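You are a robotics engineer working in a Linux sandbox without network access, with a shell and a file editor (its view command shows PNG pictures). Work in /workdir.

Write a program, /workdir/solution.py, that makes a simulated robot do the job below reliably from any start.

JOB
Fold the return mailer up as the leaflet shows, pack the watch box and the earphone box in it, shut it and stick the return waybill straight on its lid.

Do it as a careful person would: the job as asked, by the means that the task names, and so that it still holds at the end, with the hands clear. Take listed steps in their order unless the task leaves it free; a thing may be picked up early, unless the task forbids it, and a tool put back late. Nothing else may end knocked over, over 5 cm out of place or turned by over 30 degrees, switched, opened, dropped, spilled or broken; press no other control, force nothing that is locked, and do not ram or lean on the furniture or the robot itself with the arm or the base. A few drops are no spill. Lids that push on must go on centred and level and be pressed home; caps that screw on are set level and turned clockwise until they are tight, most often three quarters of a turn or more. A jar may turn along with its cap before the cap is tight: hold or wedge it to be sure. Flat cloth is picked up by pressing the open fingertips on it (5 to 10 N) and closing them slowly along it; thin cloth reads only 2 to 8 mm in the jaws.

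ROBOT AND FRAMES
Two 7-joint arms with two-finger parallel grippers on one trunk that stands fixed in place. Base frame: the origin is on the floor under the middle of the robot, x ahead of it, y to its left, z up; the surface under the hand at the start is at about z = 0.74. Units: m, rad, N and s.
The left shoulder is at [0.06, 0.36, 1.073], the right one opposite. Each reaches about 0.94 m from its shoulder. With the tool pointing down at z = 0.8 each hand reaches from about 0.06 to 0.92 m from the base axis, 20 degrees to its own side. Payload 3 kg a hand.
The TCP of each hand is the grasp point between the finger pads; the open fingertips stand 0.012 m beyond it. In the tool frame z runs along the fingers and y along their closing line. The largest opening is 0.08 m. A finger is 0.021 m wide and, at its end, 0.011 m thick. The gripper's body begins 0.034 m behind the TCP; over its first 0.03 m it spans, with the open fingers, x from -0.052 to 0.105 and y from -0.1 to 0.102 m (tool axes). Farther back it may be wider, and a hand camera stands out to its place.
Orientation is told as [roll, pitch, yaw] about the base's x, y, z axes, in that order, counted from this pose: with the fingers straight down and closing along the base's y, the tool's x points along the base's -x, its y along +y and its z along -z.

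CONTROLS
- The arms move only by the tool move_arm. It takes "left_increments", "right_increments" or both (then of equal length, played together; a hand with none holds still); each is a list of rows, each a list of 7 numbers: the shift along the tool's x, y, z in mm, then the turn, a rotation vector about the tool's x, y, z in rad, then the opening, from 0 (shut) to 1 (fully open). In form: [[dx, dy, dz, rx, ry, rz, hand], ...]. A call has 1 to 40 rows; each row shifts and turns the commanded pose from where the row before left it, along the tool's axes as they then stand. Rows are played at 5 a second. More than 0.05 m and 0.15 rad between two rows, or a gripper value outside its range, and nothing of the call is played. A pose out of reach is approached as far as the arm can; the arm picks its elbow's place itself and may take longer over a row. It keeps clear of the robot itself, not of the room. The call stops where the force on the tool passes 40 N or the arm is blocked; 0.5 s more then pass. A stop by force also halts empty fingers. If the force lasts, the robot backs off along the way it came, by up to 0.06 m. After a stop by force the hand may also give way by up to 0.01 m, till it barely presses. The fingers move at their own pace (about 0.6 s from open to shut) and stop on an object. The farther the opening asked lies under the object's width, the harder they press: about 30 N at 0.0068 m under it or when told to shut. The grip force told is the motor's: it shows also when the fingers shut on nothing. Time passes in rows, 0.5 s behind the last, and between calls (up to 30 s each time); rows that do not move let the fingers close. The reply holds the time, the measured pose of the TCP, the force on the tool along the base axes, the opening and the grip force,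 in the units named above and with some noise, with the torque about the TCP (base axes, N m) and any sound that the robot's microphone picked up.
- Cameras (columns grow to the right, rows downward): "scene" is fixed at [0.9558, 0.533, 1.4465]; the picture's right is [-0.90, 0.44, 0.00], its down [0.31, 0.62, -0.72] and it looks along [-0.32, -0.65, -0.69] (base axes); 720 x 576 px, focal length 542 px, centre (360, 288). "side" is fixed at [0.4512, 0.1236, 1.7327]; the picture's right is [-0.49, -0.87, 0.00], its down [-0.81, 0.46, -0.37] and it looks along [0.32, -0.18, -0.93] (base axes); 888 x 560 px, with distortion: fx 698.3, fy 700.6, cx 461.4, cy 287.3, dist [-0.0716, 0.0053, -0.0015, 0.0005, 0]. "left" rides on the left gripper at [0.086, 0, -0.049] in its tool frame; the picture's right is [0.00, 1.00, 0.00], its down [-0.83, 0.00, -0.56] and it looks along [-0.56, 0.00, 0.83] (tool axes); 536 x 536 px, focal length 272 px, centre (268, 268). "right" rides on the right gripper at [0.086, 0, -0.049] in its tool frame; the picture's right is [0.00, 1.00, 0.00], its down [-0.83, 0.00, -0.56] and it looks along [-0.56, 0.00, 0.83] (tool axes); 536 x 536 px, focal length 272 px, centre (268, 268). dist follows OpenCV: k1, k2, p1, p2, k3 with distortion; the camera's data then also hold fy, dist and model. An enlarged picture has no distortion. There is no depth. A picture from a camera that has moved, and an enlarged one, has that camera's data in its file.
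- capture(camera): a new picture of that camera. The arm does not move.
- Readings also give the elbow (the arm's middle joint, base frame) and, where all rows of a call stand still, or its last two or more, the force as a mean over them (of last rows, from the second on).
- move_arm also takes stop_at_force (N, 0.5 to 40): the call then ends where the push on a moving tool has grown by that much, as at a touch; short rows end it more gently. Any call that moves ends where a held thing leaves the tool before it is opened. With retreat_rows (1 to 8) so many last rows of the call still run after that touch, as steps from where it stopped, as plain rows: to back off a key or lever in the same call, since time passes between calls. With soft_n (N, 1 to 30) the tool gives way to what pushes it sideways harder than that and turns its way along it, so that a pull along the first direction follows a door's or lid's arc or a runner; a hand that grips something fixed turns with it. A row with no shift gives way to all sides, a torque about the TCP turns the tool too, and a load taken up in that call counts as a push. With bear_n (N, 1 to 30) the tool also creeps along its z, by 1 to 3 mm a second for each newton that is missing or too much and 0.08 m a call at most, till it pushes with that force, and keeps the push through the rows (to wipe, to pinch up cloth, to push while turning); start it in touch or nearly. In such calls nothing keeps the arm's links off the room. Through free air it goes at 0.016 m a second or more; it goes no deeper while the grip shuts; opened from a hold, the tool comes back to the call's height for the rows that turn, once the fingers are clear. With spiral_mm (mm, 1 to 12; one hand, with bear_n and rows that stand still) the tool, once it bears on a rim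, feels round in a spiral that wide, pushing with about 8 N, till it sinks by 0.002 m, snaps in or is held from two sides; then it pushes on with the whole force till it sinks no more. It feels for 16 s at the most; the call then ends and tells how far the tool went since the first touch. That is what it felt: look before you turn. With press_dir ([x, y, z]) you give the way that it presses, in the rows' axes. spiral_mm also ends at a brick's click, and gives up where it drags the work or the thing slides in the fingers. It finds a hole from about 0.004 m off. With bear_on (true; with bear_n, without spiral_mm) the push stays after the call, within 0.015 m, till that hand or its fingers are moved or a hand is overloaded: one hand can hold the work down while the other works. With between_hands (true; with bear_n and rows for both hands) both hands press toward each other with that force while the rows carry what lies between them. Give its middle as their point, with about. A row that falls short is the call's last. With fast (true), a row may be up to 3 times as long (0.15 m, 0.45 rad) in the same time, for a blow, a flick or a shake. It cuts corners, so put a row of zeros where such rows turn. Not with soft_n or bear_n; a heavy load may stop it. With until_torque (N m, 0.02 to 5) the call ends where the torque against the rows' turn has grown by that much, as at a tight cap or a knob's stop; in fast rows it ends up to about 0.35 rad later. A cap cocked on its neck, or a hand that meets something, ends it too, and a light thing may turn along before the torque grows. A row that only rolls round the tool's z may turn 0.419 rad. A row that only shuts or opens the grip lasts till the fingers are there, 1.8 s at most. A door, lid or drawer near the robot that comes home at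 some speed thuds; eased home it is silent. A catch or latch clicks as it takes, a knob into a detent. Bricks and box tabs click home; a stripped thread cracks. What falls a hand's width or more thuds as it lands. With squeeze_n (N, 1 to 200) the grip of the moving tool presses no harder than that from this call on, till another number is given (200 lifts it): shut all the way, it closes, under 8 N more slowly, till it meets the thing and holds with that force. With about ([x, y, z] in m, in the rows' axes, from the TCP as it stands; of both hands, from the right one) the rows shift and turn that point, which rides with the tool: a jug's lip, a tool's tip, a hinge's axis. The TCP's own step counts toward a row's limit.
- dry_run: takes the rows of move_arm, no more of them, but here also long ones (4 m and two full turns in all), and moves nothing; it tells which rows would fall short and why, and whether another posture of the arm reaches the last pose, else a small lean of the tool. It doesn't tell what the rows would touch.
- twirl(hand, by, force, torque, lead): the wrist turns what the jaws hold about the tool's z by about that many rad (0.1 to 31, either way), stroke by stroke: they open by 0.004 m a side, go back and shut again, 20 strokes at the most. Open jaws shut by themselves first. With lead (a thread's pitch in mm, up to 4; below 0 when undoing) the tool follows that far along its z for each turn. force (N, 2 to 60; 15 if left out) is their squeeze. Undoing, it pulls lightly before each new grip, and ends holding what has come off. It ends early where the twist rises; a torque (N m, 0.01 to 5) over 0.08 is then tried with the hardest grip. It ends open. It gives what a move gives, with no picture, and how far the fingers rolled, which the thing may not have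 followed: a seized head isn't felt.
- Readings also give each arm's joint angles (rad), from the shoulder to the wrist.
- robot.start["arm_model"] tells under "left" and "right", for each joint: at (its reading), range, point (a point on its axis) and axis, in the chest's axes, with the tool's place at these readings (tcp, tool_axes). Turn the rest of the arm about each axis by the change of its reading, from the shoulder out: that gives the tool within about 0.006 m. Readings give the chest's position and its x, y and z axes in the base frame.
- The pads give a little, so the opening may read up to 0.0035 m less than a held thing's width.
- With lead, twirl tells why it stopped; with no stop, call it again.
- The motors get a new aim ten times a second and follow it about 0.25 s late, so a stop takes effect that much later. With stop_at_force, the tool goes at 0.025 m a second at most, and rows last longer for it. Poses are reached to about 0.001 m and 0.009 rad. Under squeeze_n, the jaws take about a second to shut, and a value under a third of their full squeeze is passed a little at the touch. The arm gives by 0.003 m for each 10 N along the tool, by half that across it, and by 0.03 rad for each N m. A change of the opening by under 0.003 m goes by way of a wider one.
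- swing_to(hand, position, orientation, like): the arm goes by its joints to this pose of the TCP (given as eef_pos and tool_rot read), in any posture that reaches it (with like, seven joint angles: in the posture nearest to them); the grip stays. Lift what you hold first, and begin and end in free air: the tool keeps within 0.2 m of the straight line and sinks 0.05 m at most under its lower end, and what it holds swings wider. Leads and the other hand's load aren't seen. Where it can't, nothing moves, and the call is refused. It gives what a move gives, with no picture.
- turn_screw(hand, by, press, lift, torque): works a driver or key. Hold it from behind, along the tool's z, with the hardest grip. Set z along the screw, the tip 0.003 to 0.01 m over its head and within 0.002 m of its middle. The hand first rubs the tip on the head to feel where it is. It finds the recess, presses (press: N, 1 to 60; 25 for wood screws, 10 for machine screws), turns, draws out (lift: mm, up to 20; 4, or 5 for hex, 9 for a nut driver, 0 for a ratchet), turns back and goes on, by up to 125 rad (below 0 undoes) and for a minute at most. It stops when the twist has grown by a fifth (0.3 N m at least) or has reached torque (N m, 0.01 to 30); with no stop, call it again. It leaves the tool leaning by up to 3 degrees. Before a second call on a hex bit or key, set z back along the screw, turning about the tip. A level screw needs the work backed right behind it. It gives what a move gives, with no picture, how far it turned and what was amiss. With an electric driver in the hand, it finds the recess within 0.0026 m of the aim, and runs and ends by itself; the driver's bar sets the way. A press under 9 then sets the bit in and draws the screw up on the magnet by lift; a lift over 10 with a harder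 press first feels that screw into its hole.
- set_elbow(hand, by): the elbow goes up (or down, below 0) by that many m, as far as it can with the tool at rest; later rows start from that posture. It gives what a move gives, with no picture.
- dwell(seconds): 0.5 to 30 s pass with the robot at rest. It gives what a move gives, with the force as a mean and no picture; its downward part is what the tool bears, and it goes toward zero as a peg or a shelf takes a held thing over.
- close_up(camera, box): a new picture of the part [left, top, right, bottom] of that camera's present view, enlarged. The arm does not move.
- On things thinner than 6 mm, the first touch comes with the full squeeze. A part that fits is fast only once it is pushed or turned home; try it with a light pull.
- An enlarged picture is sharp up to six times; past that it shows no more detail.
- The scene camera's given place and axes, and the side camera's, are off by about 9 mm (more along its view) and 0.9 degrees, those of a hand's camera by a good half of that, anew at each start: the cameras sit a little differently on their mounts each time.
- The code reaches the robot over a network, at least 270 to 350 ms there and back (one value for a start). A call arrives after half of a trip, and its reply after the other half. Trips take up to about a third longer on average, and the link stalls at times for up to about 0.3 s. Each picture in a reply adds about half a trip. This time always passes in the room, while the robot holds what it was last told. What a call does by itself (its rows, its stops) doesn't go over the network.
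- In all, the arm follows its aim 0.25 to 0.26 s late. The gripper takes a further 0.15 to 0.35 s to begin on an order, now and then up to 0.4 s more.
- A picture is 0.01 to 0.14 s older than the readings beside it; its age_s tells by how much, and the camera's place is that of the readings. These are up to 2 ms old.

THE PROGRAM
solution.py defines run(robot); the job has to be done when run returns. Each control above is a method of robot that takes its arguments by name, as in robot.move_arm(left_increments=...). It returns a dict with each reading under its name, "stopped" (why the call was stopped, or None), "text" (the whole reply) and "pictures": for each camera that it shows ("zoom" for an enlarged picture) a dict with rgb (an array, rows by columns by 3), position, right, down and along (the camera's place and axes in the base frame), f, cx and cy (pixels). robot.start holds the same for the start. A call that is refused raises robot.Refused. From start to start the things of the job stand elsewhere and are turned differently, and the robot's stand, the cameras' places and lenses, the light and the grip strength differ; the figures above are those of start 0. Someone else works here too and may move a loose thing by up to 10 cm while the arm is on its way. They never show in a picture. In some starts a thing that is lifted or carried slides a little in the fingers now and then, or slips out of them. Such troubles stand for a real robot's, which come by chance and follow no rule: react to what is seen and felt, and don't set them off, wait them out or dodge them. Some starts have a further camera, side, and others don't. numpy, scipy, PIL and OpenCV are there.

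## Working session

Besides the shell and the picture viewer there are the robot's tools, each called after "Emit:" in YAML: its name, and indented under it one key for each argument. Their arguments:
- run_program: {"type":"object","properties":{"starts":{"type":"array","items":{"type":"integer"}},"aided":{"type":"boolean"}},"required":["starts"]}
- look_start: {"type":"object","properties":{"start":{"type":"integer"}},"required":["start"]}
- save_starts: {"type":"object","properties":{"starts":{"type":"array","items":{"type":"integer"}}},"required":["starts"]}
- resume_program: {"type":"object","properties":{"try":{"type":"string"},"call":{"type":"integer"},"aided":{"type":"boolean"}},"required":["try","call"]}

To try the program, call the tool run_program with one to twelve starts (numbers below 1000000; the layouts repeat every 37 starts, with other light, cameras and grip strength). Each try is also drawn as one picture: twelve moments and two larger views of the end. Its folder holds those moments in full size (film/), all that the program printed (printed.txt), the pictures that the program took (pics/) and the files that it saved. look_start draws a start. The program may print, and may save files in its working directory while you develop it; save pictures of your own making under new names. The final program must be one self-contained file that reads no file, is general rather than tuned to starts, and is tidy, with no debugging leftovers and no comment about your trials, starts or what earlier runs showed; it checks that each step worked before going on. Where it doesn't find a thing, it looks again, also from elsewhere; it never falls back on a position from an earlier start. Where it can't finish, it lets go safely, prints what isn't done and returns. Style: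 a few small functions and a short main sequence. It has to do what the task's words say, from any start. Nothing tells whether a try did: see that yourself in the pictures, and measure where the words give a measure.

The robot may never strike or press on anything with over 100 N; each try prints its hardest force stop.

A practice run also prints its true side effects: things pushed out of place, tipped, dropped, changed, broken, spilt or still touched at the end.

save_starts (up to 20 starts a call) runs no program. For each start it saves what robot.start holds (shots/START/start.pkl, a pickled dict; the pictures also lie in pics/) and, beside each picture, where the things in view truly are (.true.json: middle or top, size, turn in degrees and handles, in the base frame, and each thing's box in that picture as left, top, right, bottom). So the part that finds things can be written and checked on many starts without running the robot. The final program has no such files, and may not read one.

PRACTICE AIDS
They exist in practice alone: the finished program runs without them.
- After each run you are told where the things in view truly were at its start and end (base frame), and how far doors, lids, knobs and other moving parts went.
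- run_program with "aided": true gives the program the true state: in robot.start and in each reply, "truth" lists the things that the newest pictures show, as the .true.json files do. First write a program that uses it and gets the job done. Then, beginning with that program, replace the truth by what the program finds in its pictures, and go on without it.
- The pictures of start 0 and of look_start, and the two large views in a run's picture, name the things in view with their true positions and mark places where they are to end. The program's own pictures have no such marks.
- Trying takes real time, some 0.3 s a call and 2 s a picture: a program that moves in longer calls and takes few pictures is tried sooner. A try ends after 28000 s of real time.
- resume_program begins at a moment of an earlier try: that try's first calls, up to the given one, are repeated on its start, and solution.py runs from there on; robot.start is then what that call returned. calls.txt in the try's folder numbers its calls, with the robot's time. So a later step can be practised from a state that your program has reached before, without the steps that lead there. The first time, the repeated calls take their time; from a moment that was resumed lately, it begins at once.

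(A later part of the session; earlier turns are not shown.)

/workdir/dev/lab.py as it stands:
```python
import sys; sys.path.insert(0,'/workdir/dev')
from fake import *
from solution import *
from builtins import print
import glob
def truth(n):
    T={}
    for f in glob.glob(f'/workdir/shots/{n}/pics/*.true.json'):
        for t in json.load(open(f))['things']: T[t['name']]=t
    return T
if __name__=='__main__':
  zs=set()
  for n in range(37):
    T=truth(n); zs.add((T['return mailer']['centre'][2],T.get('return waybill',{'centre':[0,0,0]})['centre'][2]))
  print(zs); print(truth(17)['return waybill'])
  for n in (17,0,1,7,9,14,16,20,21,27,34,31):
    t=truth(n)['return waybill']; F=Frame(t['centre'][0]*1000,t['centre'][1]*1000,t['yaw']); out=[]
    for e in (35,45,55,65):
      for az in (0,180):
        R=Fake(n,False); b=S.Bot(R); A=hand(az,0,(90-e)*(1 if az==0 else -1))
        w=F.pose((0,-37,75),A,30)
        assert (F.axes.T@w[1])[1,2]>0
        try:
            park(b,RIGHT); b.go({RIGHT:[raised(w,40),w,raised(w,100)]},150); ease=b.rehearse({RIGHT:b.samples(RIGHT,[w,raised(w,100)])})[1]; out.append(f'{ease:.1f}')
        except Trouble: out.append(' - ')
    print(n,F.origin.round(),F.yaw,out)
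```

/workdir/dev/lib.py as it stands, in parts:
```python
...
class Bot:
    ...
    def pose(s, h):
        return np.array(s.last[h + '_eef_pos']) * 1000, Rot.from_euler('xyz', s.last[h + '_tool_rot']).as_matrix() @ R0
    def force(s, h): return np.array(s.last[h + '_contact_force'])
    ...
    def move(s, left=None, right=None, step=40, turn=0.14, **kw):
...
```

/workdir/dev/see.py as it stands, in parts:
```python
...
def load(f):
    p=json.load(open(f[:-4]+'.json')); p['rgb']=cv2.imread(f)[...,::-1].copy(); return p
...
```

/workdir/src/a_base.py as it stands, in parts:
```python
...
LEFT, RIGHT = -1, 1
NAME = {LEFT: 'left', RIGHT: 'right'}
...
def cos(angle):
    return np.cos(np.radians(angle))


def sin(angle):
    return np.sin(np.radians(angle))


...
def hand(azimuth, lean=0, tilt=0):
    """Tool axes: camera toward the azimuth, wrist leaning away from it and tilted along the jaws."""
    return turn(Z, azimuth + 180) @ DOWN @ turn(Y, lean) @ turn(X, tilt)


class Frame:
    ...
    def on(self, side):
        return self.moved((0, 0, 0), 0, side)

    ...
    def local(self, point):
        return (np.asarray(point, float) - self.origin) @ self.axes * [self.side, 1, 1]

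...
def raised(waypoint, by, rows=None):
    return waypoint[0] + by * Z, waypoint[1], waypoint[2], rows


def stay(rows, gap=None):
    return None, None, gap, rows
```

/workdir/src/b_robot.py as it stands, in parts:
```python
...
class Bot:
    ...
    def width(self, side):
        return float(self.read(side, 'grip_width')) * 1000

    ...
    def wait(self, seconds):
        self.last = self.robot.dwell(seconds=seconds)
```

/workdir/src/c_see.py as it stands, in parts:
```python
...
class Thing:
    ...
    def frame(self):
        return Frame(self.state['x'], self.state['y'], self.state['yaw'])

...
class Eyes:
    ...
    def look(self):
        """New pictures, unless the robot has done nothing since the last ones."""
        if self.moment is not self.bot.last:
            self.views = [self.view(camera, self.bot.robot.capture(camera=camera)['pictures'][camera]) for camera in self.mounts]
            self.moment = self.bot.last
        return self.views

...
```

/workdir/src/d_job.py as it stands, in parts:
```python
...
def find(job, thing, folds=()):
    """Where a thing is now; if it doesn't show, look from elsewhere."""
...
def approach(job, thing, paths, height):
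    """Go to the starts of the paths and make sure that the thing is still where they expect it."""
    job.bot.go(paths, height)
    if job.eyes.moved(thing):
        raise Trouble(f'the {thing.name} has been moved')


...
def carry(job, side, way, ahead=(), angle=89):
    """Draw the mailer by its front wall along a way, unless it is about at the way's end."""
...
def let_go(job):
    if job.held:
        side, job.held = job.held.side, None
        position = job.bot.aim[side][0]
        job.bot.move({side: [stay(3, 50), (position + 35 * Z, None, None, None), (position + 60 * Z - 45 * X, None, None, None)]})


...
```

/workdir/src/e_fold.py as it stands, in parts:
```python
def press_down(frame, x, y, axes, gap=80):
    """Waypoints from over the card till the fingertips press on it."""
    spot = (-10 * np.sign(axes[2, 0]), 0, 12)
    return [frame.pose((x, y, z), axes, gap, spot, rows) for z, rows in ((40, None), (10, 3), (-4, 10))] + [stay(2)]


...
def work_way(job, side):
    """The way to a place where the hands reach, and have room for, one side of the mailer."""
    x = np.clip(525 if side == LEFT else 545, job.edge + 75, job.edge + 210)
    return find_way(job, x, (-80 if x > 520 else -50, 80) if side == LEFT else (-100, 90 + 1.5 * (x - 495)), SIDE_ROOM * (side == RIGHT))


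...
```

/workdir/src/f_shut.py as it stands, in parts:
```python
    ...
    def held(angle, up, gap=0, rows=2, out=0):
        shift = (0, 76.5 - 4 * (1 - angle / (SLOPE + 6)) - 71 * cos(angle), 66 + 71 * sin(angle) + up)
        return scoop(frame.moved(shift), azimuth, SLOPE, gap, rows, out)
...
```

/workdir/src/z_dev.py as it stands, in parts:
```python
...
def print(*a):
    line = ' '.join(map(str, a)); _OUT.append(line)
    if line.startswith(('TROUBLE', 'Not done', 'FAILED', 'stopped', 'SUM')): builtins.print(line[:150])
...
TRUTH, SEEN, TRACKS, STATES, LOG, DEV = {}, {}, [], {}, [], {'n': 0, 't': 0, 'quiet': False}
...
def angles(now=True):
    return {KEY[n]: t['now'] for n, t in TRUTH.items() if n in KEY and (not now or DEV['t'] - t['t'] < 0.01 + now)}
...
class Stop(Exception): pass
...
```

View /workdir/shots/21/pics/000_scene.png

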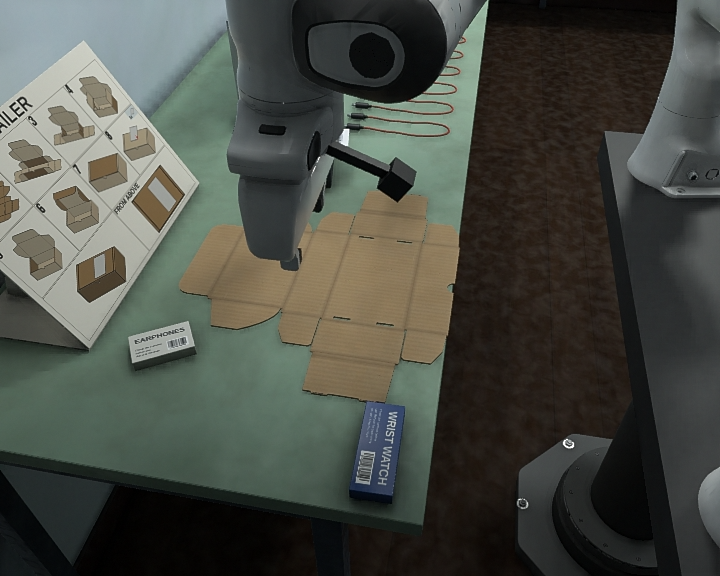

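View /workdir/runs/063_start21/film.png

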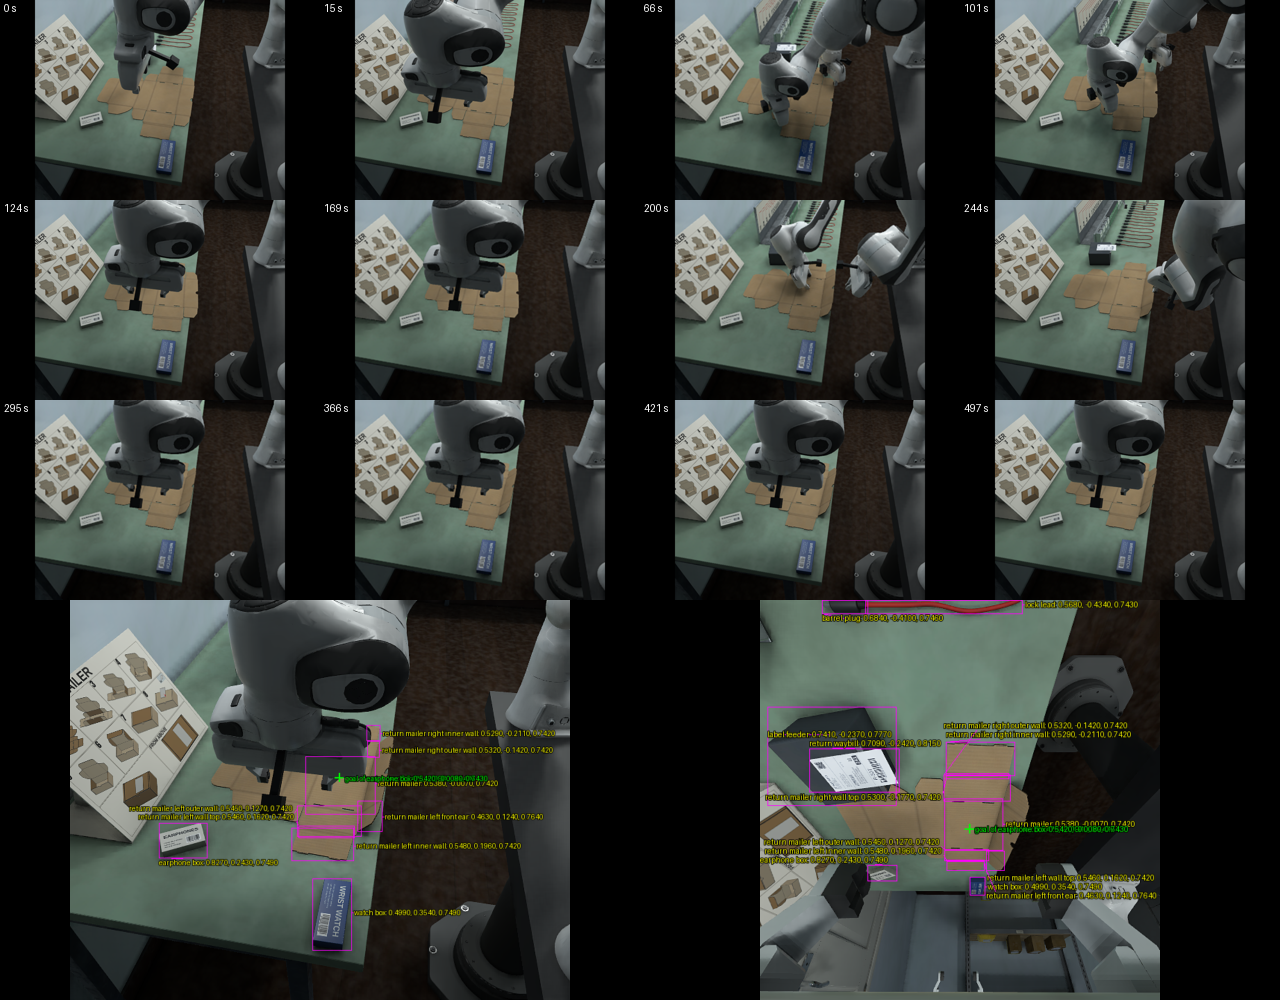

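```bash
cd /workdir; python3 -c "
import pickle,numpy as np,json
L=pickle.load(open('dev/layouts.pkl','rb'))
for n,d in sorted(L.items(), key=lambda kv: kv[1]['es'][3]): print(n,round((d['es'][3]-35)/50)*50+35,*[f'{k}={tuple(int(x) for x in d[k])}' for k in ('mailer','label','ear','watch')])
for t in json.load(open('shots/21/pics/000_scene.true.json')):
    if 'feeder' in t['name'] or 'waybill' in t['name'] or 'leaflet' in t['name']: print(t)
"; (OMP_NUM_THREADS=1 python3 dev/dry.py > /tmp/dry_all.txt 2>&1 &)
```

```text
2 285 mailer=(473, 23, -97) label=(398, -351, -68) ear=(608, 309, -155) watch=(385, 329, 9)
11 285 mailer=(449, -95, -87) label=(482, -415, -69) ear=(679, 141, -178) watch=(397, 199, -148)
32 285 mailer=(431, -61, -110) label=(502, -434, -74) ear=(645, 223, 8) watch=(681, 118, 169)
5 285 mailer=(462, -39, -56) label=(412, -412, -96) ear=(608, 276, -66) watch=(392, 245, 0)
34 285 mailer=(414, -26, -120) label=(403, -361, -100) ear=(700, 208, -99) watch=(412, 250, 174)
30 335 mailer=(452, -113, -69) label=(599, -420, -66) ear=(669, 168, -124) watch=(490, 206, 11)
15 335 mailer=(480, 16, -106) label=(607, -296, -107) ear=(705, 181, 102) watch=(405, 319, -52)
17 335 mailer=(496, -49, -85) label=(515, -358, -88) ear=(752, 164, -120) watch=(570, 255, -16)
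20 335 mailer=(484, 57, -98) label=(408, -291, -75) ear=(648, 263, -157) watch=(465, 345, 0)
36 335 mailer=(475, -79, -95) label=(485, -436, -104) ear=(770, 131, -93) watch=(448, 201, 17)
23 335 mailer=(517, -110, -79) label=(644, -446, -69) ear=(598, 172, 109) watch=(453, 195, 3)
7 335 mailer=(508, -102, -126) label=(432, -480, -123) ear=(737, 133, -135) watch=(426, 156, -12)
14 335 mailer=(467, -160, -78) label=(600, -396, -108) ear=(661, 112, -177) watch=(510, 178, 9)
33 335 mailer=(506, 8, -109) label=(580, -299, -75) ear=(684, 279, 142) watch=(530, 298, -14)
13 335 mailer=(466, -21, -108) label=(444, -402, -58) ear=(708, 173, -6) watch=(486, 256, -174)
25 335 mailer=(468, -38, -116) label=(624, -382, -80) ear=(681, 139, -157) watch=(502, 283, -7)
28 335 mailer=(474, 11, -96) label=(534, -350, -92) ear=(764, 292, -32) watch=(450, 300, 34)
12 335 mailer=(497, 3, -125) label=(504, -332, -82) ear=(697, 276, 123) watch=(404, 278, 76)
27 335 mailer=(437, -61, -91) label=(441, -419, -56) ear=(721, 178, -1) watch=(523, 268, 73)
3 385 mailer=(565, 59, -114) label=(629, -260, -113) ear=(752, 315, 99) watch=(533, 363, 18)
31 385 mailer=(525, -177, -60) label=(539, -493, -99) ear=(758, 137, 50) watch=(497, 168, 172)
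10 385 mailer=(539, -48, -109) label=(458, -390, -70) ear=(706, 189, -89) watch=(529, 264, 16)
26 385 mailer=(500, -155, -108) label=(548, -521, -77) ear=(466, 127, 113) watch=(720, 77, 139)
1 385 mailer=(477, 107, -94) label=(514, -309, -57) ear=(801, 320, -166) watch=(553, 363, 151)
16 385 mailer=(551, -19, -69) label=(483, -330, -97) ear=(663, 326, -19) watch=(432, 280, -87)
18 385 mailer=(496, -78, -78) label=(681, -351, -96) ear=(766, 207, -161) watch=(576, 244, -14)
6 385 mailer=(508, -125, -117) label=(509, -471, -108) ear=(773, 1, 39) watch=(621, 160, -16)
8 385 mailer=(493, -69, -84) label=(499, -422, -123) ear=(746, 151, -129) watch=(542, 225, 176)
4 385 mailer=(499, 21, -70) label=(476, -280, -89) ear=(705, 338, 96) watch=(459, 367, -58)
24 435 mailer=(577, 38, -70) label=(579, -307, -71) ear=(733, 341, -106) watch=(590, 356, 2)
22 435 mailer=(570, 57, -88) label=(628, -320, -75) ear=(729, 338, 105) watch=(580, 360, -90)
19 435 mailer=(583, -59, -79) label=(627, -372, -126) ear=(714, 194, 11) watch=(546, 245, -171)
35 435 mailer=(608, -71, -123) label=(726, -466, -113) ear=(750, 181, 14) watch=(520, 157, 90)
9 435 mailer=(570, -94, -114) label=(674, -464, -53) ear=(805, 52, 159) watch=(533, 163, 2)
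21 435 mailer=(557, 44, -90) label=(709, -242, -80) ear=(827, 243, -148) watch=(499, 354, 91)
29 435 mailer=(532, -60, -93) label=(644, -450, -70) ear=(749, 187, 8) watch=(548, 223, 19)
0 485 mailer=(680, -90, 127) label=(744, -408, -79) ear=(859, 243, -158) watch=(600, 166, 156)Traceback (most recent call last):
  File "<string>", line 6, in <module>
    if 'feeder' in t['name'] or 'waybill' in t['name'] or 'leaflet' in t['name']: print(t)
                   ~^^^^^^^^
TypeError: string indices must be integers, not 'str'
```

```bash
cd /workdir; python3 -c "
import json
d=json.load(open('shots/21/pics/000_right.true.json')); print(d.keys() if isinstance(d,dict) else 0)
for k,v in d.items():
    if isinstance(v,list):
        for t in v:
            if isinstance(t,dict) and any(w in t.get('name','') for w in ('feeder','waybill','leaflet','goal')): print(t)
"; cat dev/lab.py | head -30; sleep 500; cat /tmp/dry_all.txt | cut -c1-250
```

```text
dict_keys(['time_s', 'things'])
{'name': 'return waybill', 'centre': [0.709, -0.242, 0.815], 'size': [0.06, 0.102, 0.0], 'yaw': -80.0, 'tilt': 0, 'foot_top_z': [0.814, 0.816], 'box': [158, 249, 238, 328]}
{'name': 'label feeder', 'centre': [0.741, -0.237, 0.777], 'size': [0.12, 0.118, 0.075], 'yaw': -80.0, 'tilt': 0, 'foot_top_z': [0.74, 0.815], 'box': [146, 239, 268, 349]}
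import sys; sys.path.insert(0,'/workdir/dev')
from fake import *
from solution import *
from builtins import print
import glob
def truth(n):
    T={}
    for f in glob.glob(f'/workdir/shots/{n}/pics/*.true.json'):
        for t in json.load(open(f))['things']: T[t['name']]=t
    return T
if __name__=='__main__':
  zs=set()
  for n in range(37):
    T=truth(n); zs.add((T['return mailer']['centre'][2],T.get('return waybill',{'centre':[0,0,0]})['centre'][2]))
  print(zs); print(truth(17)['return waybill'])
  for n in (17,0,1,7,9,14,16,20,21,27,34,31):
    t=truth(n)['return waybill']; F=Frame(t['centre'][0]*1000,t['centre'][1]*1000,t['yaw']); out=[]
    for e in (35,45,55,65):
      for az in (0,180):
        R=Fake(n,False); b=S.Bot(R); A=hand(az,0,(90-e)*(1 if az==0 else -1))
        w=F.pose((0,-37,75),A,30)
        assert (F.axes.T@w[1])[1,2]>0
        try:
            park(b,RIGHT); b.go({RIGHT:[raised(w,40),w,raised(w,100)]},150); ease=b.rehearse({RIGHT:b.samples(RIGHT,[w,raised(w,100)])})[1]; out.append(f'{ease:.1f}')
        except Trouble: out.append(' - ')
    print(n,F.origin.round(),F.yaw,out)
0 E485 21s [0.49, 86.56]  (575,-130)
     raising the front wall: the arms cannot make this move raise_front_wall:843>bring_to_edge:837>slide_blank:826 [26.8, -5.2, 85.56]
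1 E385 856s [0.13, -1.49]  (475,50) (525,50) (545,160) (505,20) (505,0)
2 E285 1010s [0.0, 28.36] ('raise_back_wall:873>carry:778>hold:767>approach:695', (0.0, 'l4')) (375,0) (445,0) (495,10) (495,90) (505,-10) (505,-40)
3 E385 841s [0.2, -1.88]  (475,60) (525,60) (545,160) (505,20) (505,10)
     folding the left ears: watch box 3 finger
4 E385 878s [0.16, -1.3]  (475,40) (525,40) (545,160) (505,20) (505,0)
5 E285 919s [0.02, 33.13] ('stick_waybill:1159', (0.02, 'r4')) (375,-40) (445,-40) (495,-30) (495,50) (505,-10) (505,-40)
6 E385 858s [0.07, 16.4] ('raise_front_wall:843>bring_to_edge:837>slide_blank:824>approach:695', (0.07, 'r4')) (475,-130)[37, -1, 46] (475,-130)[33, -1, 54] (525,-130)[32, -19, 40] (525,-80)[44, 20, -8] (525,-80)[73, 125, -8] (545,-10) (505,-80)
7 E335 26s [0.1, 110.66]  (425,-130)
     raising the front wall: the arms cannot make this move raise_front_wall:843>bring_to_edge:837>slide_blank:826 [10.75, -1.19, 112.61]
8 E385 910s [0.19, 30.35]  (475,-60) (525,-60) (525,-50) (545,40) (505,-20) (505,-40)
     folding the left ears: watch box 3 finger
9 E435 838s [0.19, 27.98]  (525,-110) (525,-60)[92, 44, -15] (525,-60)[92, 155, -15] (545,0) (505,-70)
     raising the back wall: watch box -4 finger
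     folding the left ears: watch box 3 finger
10 E385 906s [0.18, 33.13]  (475,-40) (525,-40) (525,-30) (545,100) (505,-10) (505,-40)
     folding the left ears: watch box 4 finger
11 E285 32s [0.15, 134.01]  (375,-90)
     raising the front wall: the arms cannot make this move raise_front_wall:843>bring_to_edge:837>slide_blank:826 [35.67, -7.42, 174.88]
12 E335 652s [0.11, 33.13]  (425,-10)[24, 64, -8] (425,-10)[22, 90, -8] (495,-10) (525,0) (545,140) (505,20) (505,-40)
     packing the watch box: the arms cannot make this move pack:1059 [16.03, -2.51, 388.36]
13 E335 901s [0.12, 33.13]  (425,-30) (495,-30) (525,-20) (545,70) (505,0) (505,-40)
     folding the left ears: watch box 3 finger
14 E335 866s [0.07, 27.84] ('raise_front_wall:843>bring_to_edge:837>slide_blank:826', (0.07, 'r4')) (425,-100) (495,-70)[50, 11, -18] (525,-70)[29, -3, -18] (525,-70)[29, 24, -18] (545,70)[38, -1, -25] (505,-40) (505,-50)
     folding the left ears: watch box 3 finger
15 E335 930s [0.11, 33.13]  (425,10) (495,10)[48, -18, 18] (525,30)[32, -23, 12] (525,30) (545,160) (505,20) (505,-10)
     creasing the back wall: earphone box -2 cam
16 E385 909s [0.16, 33.13]  (475,-10)[24, 92, -7] (475,-10)[24, 94, -7] (525,-10) (545,130) (505,10) (505,-40)
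     folding the left ears: watch box 3 finger
17 E335 913s [0.16, 33.13]  (425,-40) (495,-40) (525,-30) (545,110)[52, 91, -5] (505,-10) (505,-40)
     packing the earphone box: leaflet 1 body
18 E385 891s [0.2, 33.13]  (475,-40) (525,-40) (525,-30) (545,100)[87, 96, -7] (505,-10) (505,-40)
19 E435 882s [0.22, 33.13]  (525,-40) (545,80) (505,-10) (505,-40)
     folding the left ears: watch box 3 finger
20 E335 912s [0.08, -1.6] ('stick_waybill:1157', (0.08, 'r4')) (425,50) (495,50) (525,50) (545,160)[36, -16, 50] (505,20) (505,-10)
     creasing the back wall: earphone box 1 body
21 E435 870s [0.2, 32.54]  (525,0) (545,-100) (505,20)
     creasing the back wall: feeder -1 body
     folding the right ears: feeder -23 block
22 E435 916s [0.21, 33.13]  (525,0) (525,-10) (545,140) (505,20) (505,-30)
23 E335 878s [0.16, 25.79]  (425,-80) (495,-80) (525,-80)[86, -4, 15] (525,-80)[86, -4, 16] (545,10) (505,-80) (505,-70)
     folding the left ears: watch box 3 finger
24 E435 903s [0.24, 33.13]  (525,20) (545,160) (505,20) (505,-10)
25 E335 942s [0.04, 33.13] ('raise_front_wall:843>bring_to_edge:833>find_way:725>find:686>park:676', (0.04, 'r2')) (425,-60) (495,-60) (525,-50) (525,-10) (545,70) (505,-10) (505,-40)
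     folding the left ears: watch box 4 finger
26 E385 834s [0.13, 18.78]  (475,-130)[55, -18, 39] (475,-130)[58, -18, 39] (525,-130)[49, -20, 6] (525,-80)[50, -26, -11] (525,-70)[128, -22, 14] (545,-40) (505,-70)
     raising the back wall: earphone box -22 finger
     folding the left ears: earphone box 3 finger
27 E335 907s [0.12, 33.13]  (425,-50) (495,-50) (525,-50) (545,50) (505,-10) (505,-40)
     folding the left ears: watch box 3 finger
28 E335 918s [0.11, 33.13]  (425,-10) (495,-10) (525,-10) (545,110) (505,-10) (505,-40)
29 E435 832s [0.12, 29.35]  (525,-70) (545,10) (505,-40)
     folding the left ears: watch box 3 finger
30 E335 867s [0.18, 28.08]  (425,-80) (495,-80) (525,-70) (545,60) (505,-80) (505,-70)
     folding the left ears: watch box 3 finger
31 E385 838s [0.16, 17.94]  (475,-110) (525,-110) (525,-80)[86, 41, -15] (525,-80)[86, 123, -15] (545,-20) (505,-60)
     folding the left ears: watch box 3 finger
32 E285 26s [0.07, 113.37] ('raise_front_wall:843>bring_to_edge:837>slide_blank:824>approach:695', (0.07, 'r4')) (375,-70)
     raising the front wall: the arms cannot make this move raise_front_wall:843>bring_to_edge:837>slide_blank:826 [9.93, -0.98, 79.41]
33 E335 931s [0.11, 33.13]  (425,10) (495,10) (525,20) (545,160)[41, 17, -8] (505,20) (505,0)
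     folding the left ears: watch box 3 finger
34 E285 936s [0.04, 33.13] ('raise_front_wall:843>bring_to_edge:837>slide_blank:826', (0.04, 'r4')) (375,-30) (445,-30) (495,-30) (495,90) (505,-10) (505,-40)
     folding the left ears: watch box 3 finger
     packing the earphone box: leaflet -6 body
35 E435 859s [0.08, 14.32] ('pack:1056>grip:1044>approach:695', (0.08, 'l7')) (525,-130)[66, 28, -10] (525,-130)[94, 130, -10] (525,-80)[95, 80, -20] (525,-80)[135, 128, -20] (545,-30) (505,-110)
     raising the front wall: watch box 0 finger
     folding the left ears: watch box 3 finger
36 E335 867s [0.07, 28.0] ('raise_front_wall:843>bring_to_edge:837>slide_blank:826', (0.07, 'r4')) (425,-90) (495,-80) (525,-70) (545,20) (505,-40)
     folding the left ears: watch box 3 finger
     packing the earphone box: leaflet -26 body
```

```bash
cd /workdir; cp -r src bak/src_063; cat dev/sub.py; cat > dev/p3.py <<'EOF'

def fine(bot, frame, tag):
    A = angles(1e-3); s = frame.side
    print('SUM', tag, 'z %.1f' % (frame.local(bot.pose(s)[0])[2] - 12), 'x %.1f' % frame.local(bot.pose(s)[0])[0], 'w %.1f' % bot.width(s), 'F', (bot.force(s) @ frame.axes * [s, 1, 1]).round(), 'clk', bot.clicks,
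          [A.get(k) for k in (('outer', s), ('top', s), ('inner', s), 'back')])
def seat_tabs(bot, frame):
    def astride(z, gap, rows=None, x=100, y=-4):
        return frame.pose((x, y, z), hand(-90), gap, rows=rows)
    t = TRUTH['return mailer']; print('SUM frame err', frame.local(np.array(t['centre']) * 1000), t['yaw'] - frame.yaw)
    for tag, path in (('sq', [astride(36, 8.5, 6, 99), stay(3)]), ('24', [astride(24, 8.5, 4), stay(2)]), ('open', [stay(4, 12)]), ('19', [astride(19, 12, 3), stay(2)]), ('14', [astride(14, 12, 3), stay(2)]),
                      ('shut', [stay(4, 8.5)]), ('open', [stay(4, 12)]), ('11', [astride(11, 12, 3), stay(2)]), ('shut', [stay(4, 8.5)]), ('open', [stay(4, 12)]), ('up', [astride(26, 12, 3), stay(3, 30)]), ('out', [astride(30, 30, 3), astride(110, 30)])):
        bot.move({frame.side: path}); fine(bot, frame, tag)
    raise Stop()
EOF
./mk cheat=1 resume=063_start17:199 probe=dev/p3.py
```

```text
def sub(p,*pairs):
    p='/workdir/src/'+p; s=open(p).read()
    for a,b in zip(pairs[::2],pairs[1::2]):
        assert s.count(a)==1,(p,a,s.count(a)); s=s.replace(a,b)
    open(p,'w').write(s)
def cut(p,start,end,new):
    p='/workdir/src/'+p; s=open(p).read(); a=s.index(start); b=s.index(end,a) if end else len(s)
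    open(p,'w').write(s[:a]+new+s[b:])
resume at locking the left wall
```

Emit:
resume_program:
  try: "063_start17"
  call: 199
  aided: true

```text
start 17: the program ran to its end; ended at 608 s after 30 calls; force stops 0; side effects: return box front is still touched; picture: runs/064_start17/film.png
truly, at the start (base frame, m): return mailer middle [0.496, -0.049, 0.741], turned -85.0 degrees; watch box middle [0.57, 0.255, 0.749], turned -16.0 degrees; return mailer inside top [0.5, -0.049, 0.743], turned -85.0 degrees; earphone box middle [0.752, 0.164, 0.749], turned -120.0 degrees; return waybill middle [0.515, -0.358, 0.815], turned -88.0 degrees; return mailer left back ear middle [0.576, 0.086, 0.741], turned to 0.0 degrees (shut 90.0, open 0.0); return mailer left lid wing middle [0.67, 0.083, 0.741], turned to 0.0 degrees (shut 90.0, open 0.0); return mailer left inner wall middle [0.477, 0.154, 0.741], turned to 0.0 degrees (shut 90.0, open 0.0); return mailer left wall top middle [0.48, 0.12, 0.741], turned to 0.0 degrees (shut 90.0, open 0.0); return mailer left outer wall middle [0.484, 0.086, 0.741], turned to 0.0 degrees (shut 90.0, open 0.0); label feeder middle [0.547, -0.357, 0.777], turned -88.0 degrees; return mailer right inner wall middle [0.514, -0.252, 0.741], turned to 0.0 degrees (shut 90.0, open 0.0); return mailer right wall top middle [0.511, -0.218, 0.741], turned to 0.0 degrees (shut 90.0, open 0.0); return mailer lid middle [0.68, -0.032, 0.741], turned to -0.0 degrees (shut 90.0, open 0.0); return mailer right outer wall middle [0.508, -0.183, 0.741], turned to 0.0 degrees (shut 90.0, open 0.0); return mailer back wall middle [0.589, -0.04, 0.741], turned to -0.0 degrees (shut 90.0, open 0.0)
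truly, at the end (base frame, m): return mailer middle [0.527, -0.022, 0.742], turned -89.0 degrees; watch box middle [0.57, 0.255, 0.749], turned -16.0 degrees; return mailer inside top [0.531, -0.022, 0.743], turned -89.0 degrees; earphone box middle [0.752, 0.164, 0.749], turned -120.0 degrees; return waybill middle [0.515, -0.358, 0.815], turned -88.0 degrees; return mailer right front ear middle [0.466, -0.15, 0.773], turned to -0.7 degrees (shut 90.0, open 0.0); return mailer left inner wall middle [0.527, 0.091, 0.809], turned to 70.2 degrees (shut 90.0, open 0.0); return mailer left wall top middle [0.526, 0.12, 0.795], turned to 38.0 degrees (shut 90.0, open 0.0); return mailer front wall middle [0.465, -0.023, 0.774], turned to 88.1 degrees (shut 90.0, open 0.0); return mailer left lid wing middle [0.61, 0.094, 0.864], turned to -10.6 degrees (shut 90.0, open 0.0); return mailer left front ear middle [0.491, 0.079, 0.773], turned to 87.2 degrees (shut 90.0, open 0.0); return mailer right outer wall middle [0.529, -0.157, 0.742], turned to 0.6 degrees (shut 90.0, open 0.0); return mailer left outer wall middle [0.526, 0.101, 0.767], turned to 51.7 degrees (shut 90.0, open 0.0); return mailer left back ear middle [0.566, 0.083, 0.776], turned to 79.8 degrees (shut 90.0, open 0.0); return mailer right wall top middle [0.529, -0.192, 0.743], turned to 0.0 degrees (shut 90.0, open 0.0); return mailer lid middle [0.607, -0.021, 0.863], turned to 2.5 degrees (shut 90.0, open 0.0)
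truly, parts that move: return mailer left back ear turns from 90 (shut) to 0 (open) degrees: 0 at the start, -13.7 to 90 on the way, 79.8 at the end; return mailer left lid wing turns from 90 (shut) to 0 (open) degrees: 0 at the start, -24.2 to 0.2 on the way, -10.6 at the end; return mailer left inner wall turns from 90 (shut) to 0 (open) degrees: 0 at the start, 0 to 120.8 on the way, 70.2 at the end; return mailer left wall top turns from 90 (shut) to 0 (open) degrees: 0 at the start, -0.5 to 70.4 on the way, 38 at the end; return mailer left outer wall turns from 90 (shut) to 0 (open) degrees: 0 at the start, -2.1 to 90.4 on the way, 51.7 at the end; return mailer right inner wall turns from 90 (shut) to 0 (open) degrees: 0 at the start, 0 to 0 on the way, -0 at the end; return mailer right wall top turns from 90 (shut) to 0 (open) degrees: 0 at the start, 0 to 0.1 on the way, 0 at the end; return mailer lid turns from 90 (shut) to 0 (open) degrees: -0 at the start, -3.3 to 4.8 on the way, 2.5 at the end
SUM frame err [-0.  0.  2.] 0.0
SUM sq z 33.9 x 99.6 w 8.8 F [-1. -1. -4.] clk 0 [90.4, 58.2, 120.8, 82.0]
SUM 24 z 28.8 x 99.9 w 8.8 F [ 1. -3. 13.] clk 0 [90.4, 60.1, 119.5, 82.2]
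SUM open z 29.3 x 99.4 w 11.9 F [-1.  0.  1.] clk 0 [90.2, 57.5, 118.0, 82.3]
SUM 19 z 21.2 x 99.8 w 11.8 F [-0. -2.  9.] clk 0 [90.2, 61.3, 116.5, 82.5]
SUM 14 z 19.7 x 100.0 w 11.8 F [-1. -2. 17.] clk 0 [90.1, 67.8, 110.6, 82.9]
SUM shut z 19.6 x 100.0 w 9.1 F [-2. -1. 16.] clk 0 [90.0, 70.4, 109.6, 83.2]
SUM open z 21.6 x 99.9 w 12.6 F [-0. -0.  2.] clk 0 [89.9, 68.9, 109.1, 83.2]
SUM 11 z 18.7 x 99.3 w 12.5 F [ 3. -3. 23.] clk 0 [90.4, 68.9, 109.0, 83.2]
SUM shut z 18.9 x 99.2 w 9.8 F [ 1. -2. 22.] clk 0 [90.3, 68.8, 109.9, 83.2]
SUM open z 21.5 x 99.3 w 12.4 F [ 0. -0.  2.] clk 0 [90.2, 68.1, 109.2, 83.2]
SUM up z 25.2 x 101.2 w 30.5 F [-1. -0.  0.] clk 0 [89.3, 59.9, 106.5, 82.9]
SUM out z 110.5 x 101.7 w 30.5 F [-1.  0. -0.] clk 0 [51.7, 38.0, 70.2, None]
stopped
```

```bash
cd /workdir; cat > dev/p3.py <<'EOF'

def fine(bot, tag):
    A = angles(1e-3)
    print('SUM', tag, 'F', *(np.linalg.norm(bot.force(s)).round() for s in NAME), bot.force(RIGHT).round(), [A.get(k) for k in ('back', 'lid', 'front', ('back ear', LEFT), ('back ear', RIGHT), ('wing', LEFT))], (bot.pose(RIGHT)[0] - bot.aim[RIGHT][0]).round())
def overbend_back_wall(job):
    carry(job, job.held.side if job.held else RIGHT, work_way(job, LEFT))
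    let_go(job)
    bot, frame, start = job.bot, find(job, job.mailer, {'front': 68}), job.mailer.state['back']

    def behind(angle, reach=218, off=0, rows=None):
        point = (35, 61.5 + reach * cos(angle) + off * sin(angle), 1.5 + reach * sin(angle) - off * cos(angle))
        lean = np.interp(angle, (40, 110, 132, 150), (-22, 5, 40, 36))
        return frame.pose(point, hand(-90, lean), 0, (10, 0, 12), rows)
    press = press_down(frame.on(LEFT), 200, 0, hand(0, -5))
    over = [raised(behind(start - 5, 262), 90), behind(start - 5, 262), behind(start - 3, 238), behind(start + 3, 226)]
    over += [behind(angle) for angle in np.linspace(start + 8, 125, 18)]
    flat = [behind(angle, reach, 2, 3) for angle, reach in ((131, 190), (135, 150), (139, 110), (142, 80), (146, 58))]
    away = [behind(146, 58, 2, 2), behind(138, 60, 6), behind(125, 120, 15), behind(110, 200, 15), behind(100, 230, 15), behind(80, 290)]
    approach(job, job.mailer, {LEFT: press, RIGHT: over + flat + away}, 230)
    bot.move({LEFT: press})
    bot.move({RIGHT: over}); fine(bot, 'over')
    bot.move({RIGHT: flat}); fine(bot, 'flat')
    bot.move({RIGHT: [behind(160, 54, 2, 6), stay(3)]}); fine(bot, '160')
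    bot.wait(4); fine(bot, 'w4')
    bot.move({RIGHT: away}); job.eyes.look(); fine(bot, 'away')
    bot.move({RIGHT: [behind(80, 230), behind(100), behind(125)] + flat + [behind(160, 54, 2, 6), stay(3)]}); fine(bot, '160')
    bot.wait(25); fine(bot, 'w25')
    bot.move({RIGHT: away}); job.eyes.look(); fine(bot, 'away')
    bot.move({RIGHT: [behind(80, 230), behind(100), behind(125)] + flat + [behind(160, 54, 2, 6), stay(3)]}); fine(bot, '160')
    for a in (163, 166, 169):
        bot.move({RIGHT: [behind(a, 54, 2, 3), stay(3)]}); fine(bot, str(a))
        if np.linalg.norm(bot.force(RIGHT)) > 30: break
    bot.wait(4); fine(bot, 'w4')
    bot.move({RIGHT: away}); job.eyes.look(); fine(bot, 'away')
    bot.wait(20); job.eyes.look(); fine(bot, 'later')
    raise Stop()
EOF
./mk cheat=1 resume=063_start17:101 probe=dev/p3.py
```

```text
resume at raising the back wall
```

Emit:
resume_program:
  try: "063_start17"
  call: 101
  aided: true

```text
start 17: the program ran to its end; ended at 430 s after 53 calls; force stops 0; side effects: return box left dust is still touched; return box left inner is still touched; picture: runs/065_start17/film.png
truly, at the start (base frame, m): return mailer middle [0.496, -0.049, 0.741], turned -85.0 degrees; watch box middle [0.57, 0.255, 0.749], turned -16.0 degrees; return mailer inside top [0.5, -0.049, 0.743], turned -85.0 degrees; earphone box middle [0.752, 0.164, 0.749], turned -120.0 degrees; return waybill middle [0.515, -0.358, 0.815], turned -88.0 degrees; return mailer left back ear middle [0.576, 0.086, 0.741], turned to 0.0 degrees (shut 90.0, open 0.0); return mailer left lid wing middle [0.67, 0.083, 0.741], turned to 0.0 degrees (shut 90.0, open 0.0); return mailer left inner wall middle [0.477, 0.154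, 0.741], turned to 0.0 degrees (shut 90.0, open 0.0); return mailer left wall top middle [0.48, 0.12, 0.741], turned to 0.0 degrees (shut 90.0, open 0.0); return mailer left outer wall middle [0.484, 0.086, 0.741], turned to 0.0 degrees (shut 90.0, open 0.0); label feeder middle [0.547, -0.357, 0.777], turned -88.0 degrees; return mailer right inner wall middle [0.514, -0.252, 0.741], turned to 0.0 degrees (shut 90.0, open 0.0); return mailer right wall top middle [0.511, -0.218, 0.741], turned to 0.0 degrees (shut 90.0, open 0.0); return mailer lid middle [0.68, -0.032, 0.741], turned to -0.0 degrees (shut 90.0, open 0.0); return mailer right outer wall middle [0.508, -0.183, 0.741], turned to 0.0 degrees (shut 90.0, open 0.0); return mailer back wall middle [0.589, -0.04, 0.741], turned to -0.0 degrees (shut 90.0, open 0.0)
truly, at the end (base frame, m): return mailer middle [0.52, -0.029, 0.742], turned -92.0 degrees; watch box middle [0.57, 0.255, 0.749], turned -16.0 degrees; return mailer inside top [0.524, -0.03, 0.744], turned -92.0 degrees; earphone box middle [0.752, 0.164, 0.749], turned -120.0 degrees; return waybill middle [0.515, -0.358, 0.815], turned -88.0 degrees; return mailer left inner wall middle [0.527, 0.175, 0.741], turned to 0.8 degrees (shut 90.0, open 0.0); return mailer left wall top middle [0.526, 0.14, 0.741], turned to 0.3 degrees (shut 90.0, open 0.0); return mailer left outer wall middle [0.525, 0.106, 0.742], turned to -1.3 degrees (shut 90.0, open 0.0); return mailer left back ear middle [0.567, 0.096, 0.767], turned to -13.6 degrees (shut 90.0, open 0.0); return mailer left front ear middle [0.45, 0.1, 0.77], turned to 0.0 degrees (shut 90.0, open 0.0); return mailer left lid wing middle [0.493, 0.086, 0.825], turned to -14.2 degrees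 (shut 90.0, open 0.0); return mailer back wall middle [0.558, -0.031, 0.763], turned to 139.5 degrees (shut 90.0, open 0.0); return mailer lid middle [0.486, -0.029, 0.819], turned to 3.2 degrees (shut 90.0, open 0.0); return mailer front wall middle [0.446, -0.027, 0.77], turned to 64.9 degrees (shut 90.0, open 0.0); return mailer tuck flap middle [0.416, -0.027, 0.872], turned to 1.1 degrees (shut 90.0, open 0.0); return mailer right lid wing middle [0.481, -0.144, 0.819], turned to 0.8 degrees (shut 90.0, open 0.0)
truly, parts that move: return mailer left back ear turns from 90 (shut) to 0 (open) degrees: 0 at the start, -25.6 to 0.2 on the way, -13.6 at the end; return mailer left lid wing turns from 90 (shut) to 0 (open) degrees: 0 at the start, -23.7 to 0.2 on the way, -14.2 at the end; return mailer left inner wall turns from 90 (shut) to 0 (open) degrees: 0 at the start, 0 to 0.8 on the way, 0.8 at the end; return mailer left wall top turns from 90 (shut) to 0 (open) degrees: 0 at the start, -0.6 to 0.3 on the way, 0.3 at the end; return mailer left outer wall turns from 90 (shut) to 0 (open) degrees: 0 at the start, -1.3 to 0.3 on the way, -1.3 at the end; return mailer right inner wall turns from 90 (shut) to 0 (open) degrees: 0 at the start, 0 to 0 on the way, -0 at the end; return mailer right wall top turns from 90 (shut) to 0 (open) degrees: 0 at the start, 0 to 0.1 on the way, 0.1 at the end; return mailer lid turns from 90 (shut) to 0 (open) degrees: -0 at the start, -5.5 to 9.5 on the way, 3.2 at the end
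TROUBLE 288s #106 an arm fell short ['overbend_back_wall:1348', 'let_go:788', 'move:267']
SUM over F 21.0 2.0 [ 2. -1.  1.] [116.8, 9.5, 65.1, 0.2, None, -7.2] [-2. -1.  1.]
SUM flat F 21.0 8.0 [ 0. -1.  8.] [136.9, -1.7, None, -2.6, -3.0, -11.7] [ 1. -0.  3.]
SUM 160 F 20.0 24.0 [ 1. -1. 24.] [143.2, -5.5, 65.1, -13.7, -13.7, -21.1] [ 4.  0. 10.]
SUM w4 F 20.0 22.0 [-0. -1. 22.] [144.3, -5.5, 65.1, -18.5, -18.5, -21.8] [3. 0. 9.]
SUM away F 19.0 0.0 [-0.  0. -0.] [136.2, 2.7, 65.0, -6.8, None, -11.6] [-0.  1.  1.]
SUM 160 F 18.0 21.0 [ 0. -1. 21.] [143.9, -4.1, 65.0, -16.8, -16.8, -22.2] [3. 1. 9.]
SUM w25 F 18.0 20.0 [-0. -1. 20.] [144.6, -4.1, 65.0, -19.8, -19.8, -22.5] [4. 1. 9.]
SUM away F 19.0 1.0 [-1.  0.  0.] [137.4, 2.8, 65.0, -9.4, None, -13.1] [ 1.  0. -0.]
SUM 160 F 18.0 21.0 [ 0.  1. 21.] [144.1, -3.4, 65.0, -17.9, -17.9, -22.4] [3. 1. 9.]
SUM 163 F 18.0 25.0 [-0. -1. 25.] [145.1, -3.9, 65.0, -20.6, -20.6, -22.9] [ 5.  1. 11.]
SUM 166 F 18.0 31.0 [-1. -2. 31.] [146.1, -4.0, 65.0, -22.9, -22.9, -23.4] [ 5.  1. 13.]
SUM w4 F 17.0 30.0 [-1. -2. 30.] [146.8, -4.0, 65.0, -25.6, -25.6, -23.7] [ 5.  1. 12.]
SUM away F 19.0 0.0 [-0. -0.  0.] [139.8, 3.1, 64.9, -13.9, None, -14.8] [-1.  1.  0.]
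SUM later F 19.0 0.0 [-0.  0. -0.] [139.5, 3.2, 64.9, -13.6, None, -14.2] [-1.  1.  0.]
stopped
```

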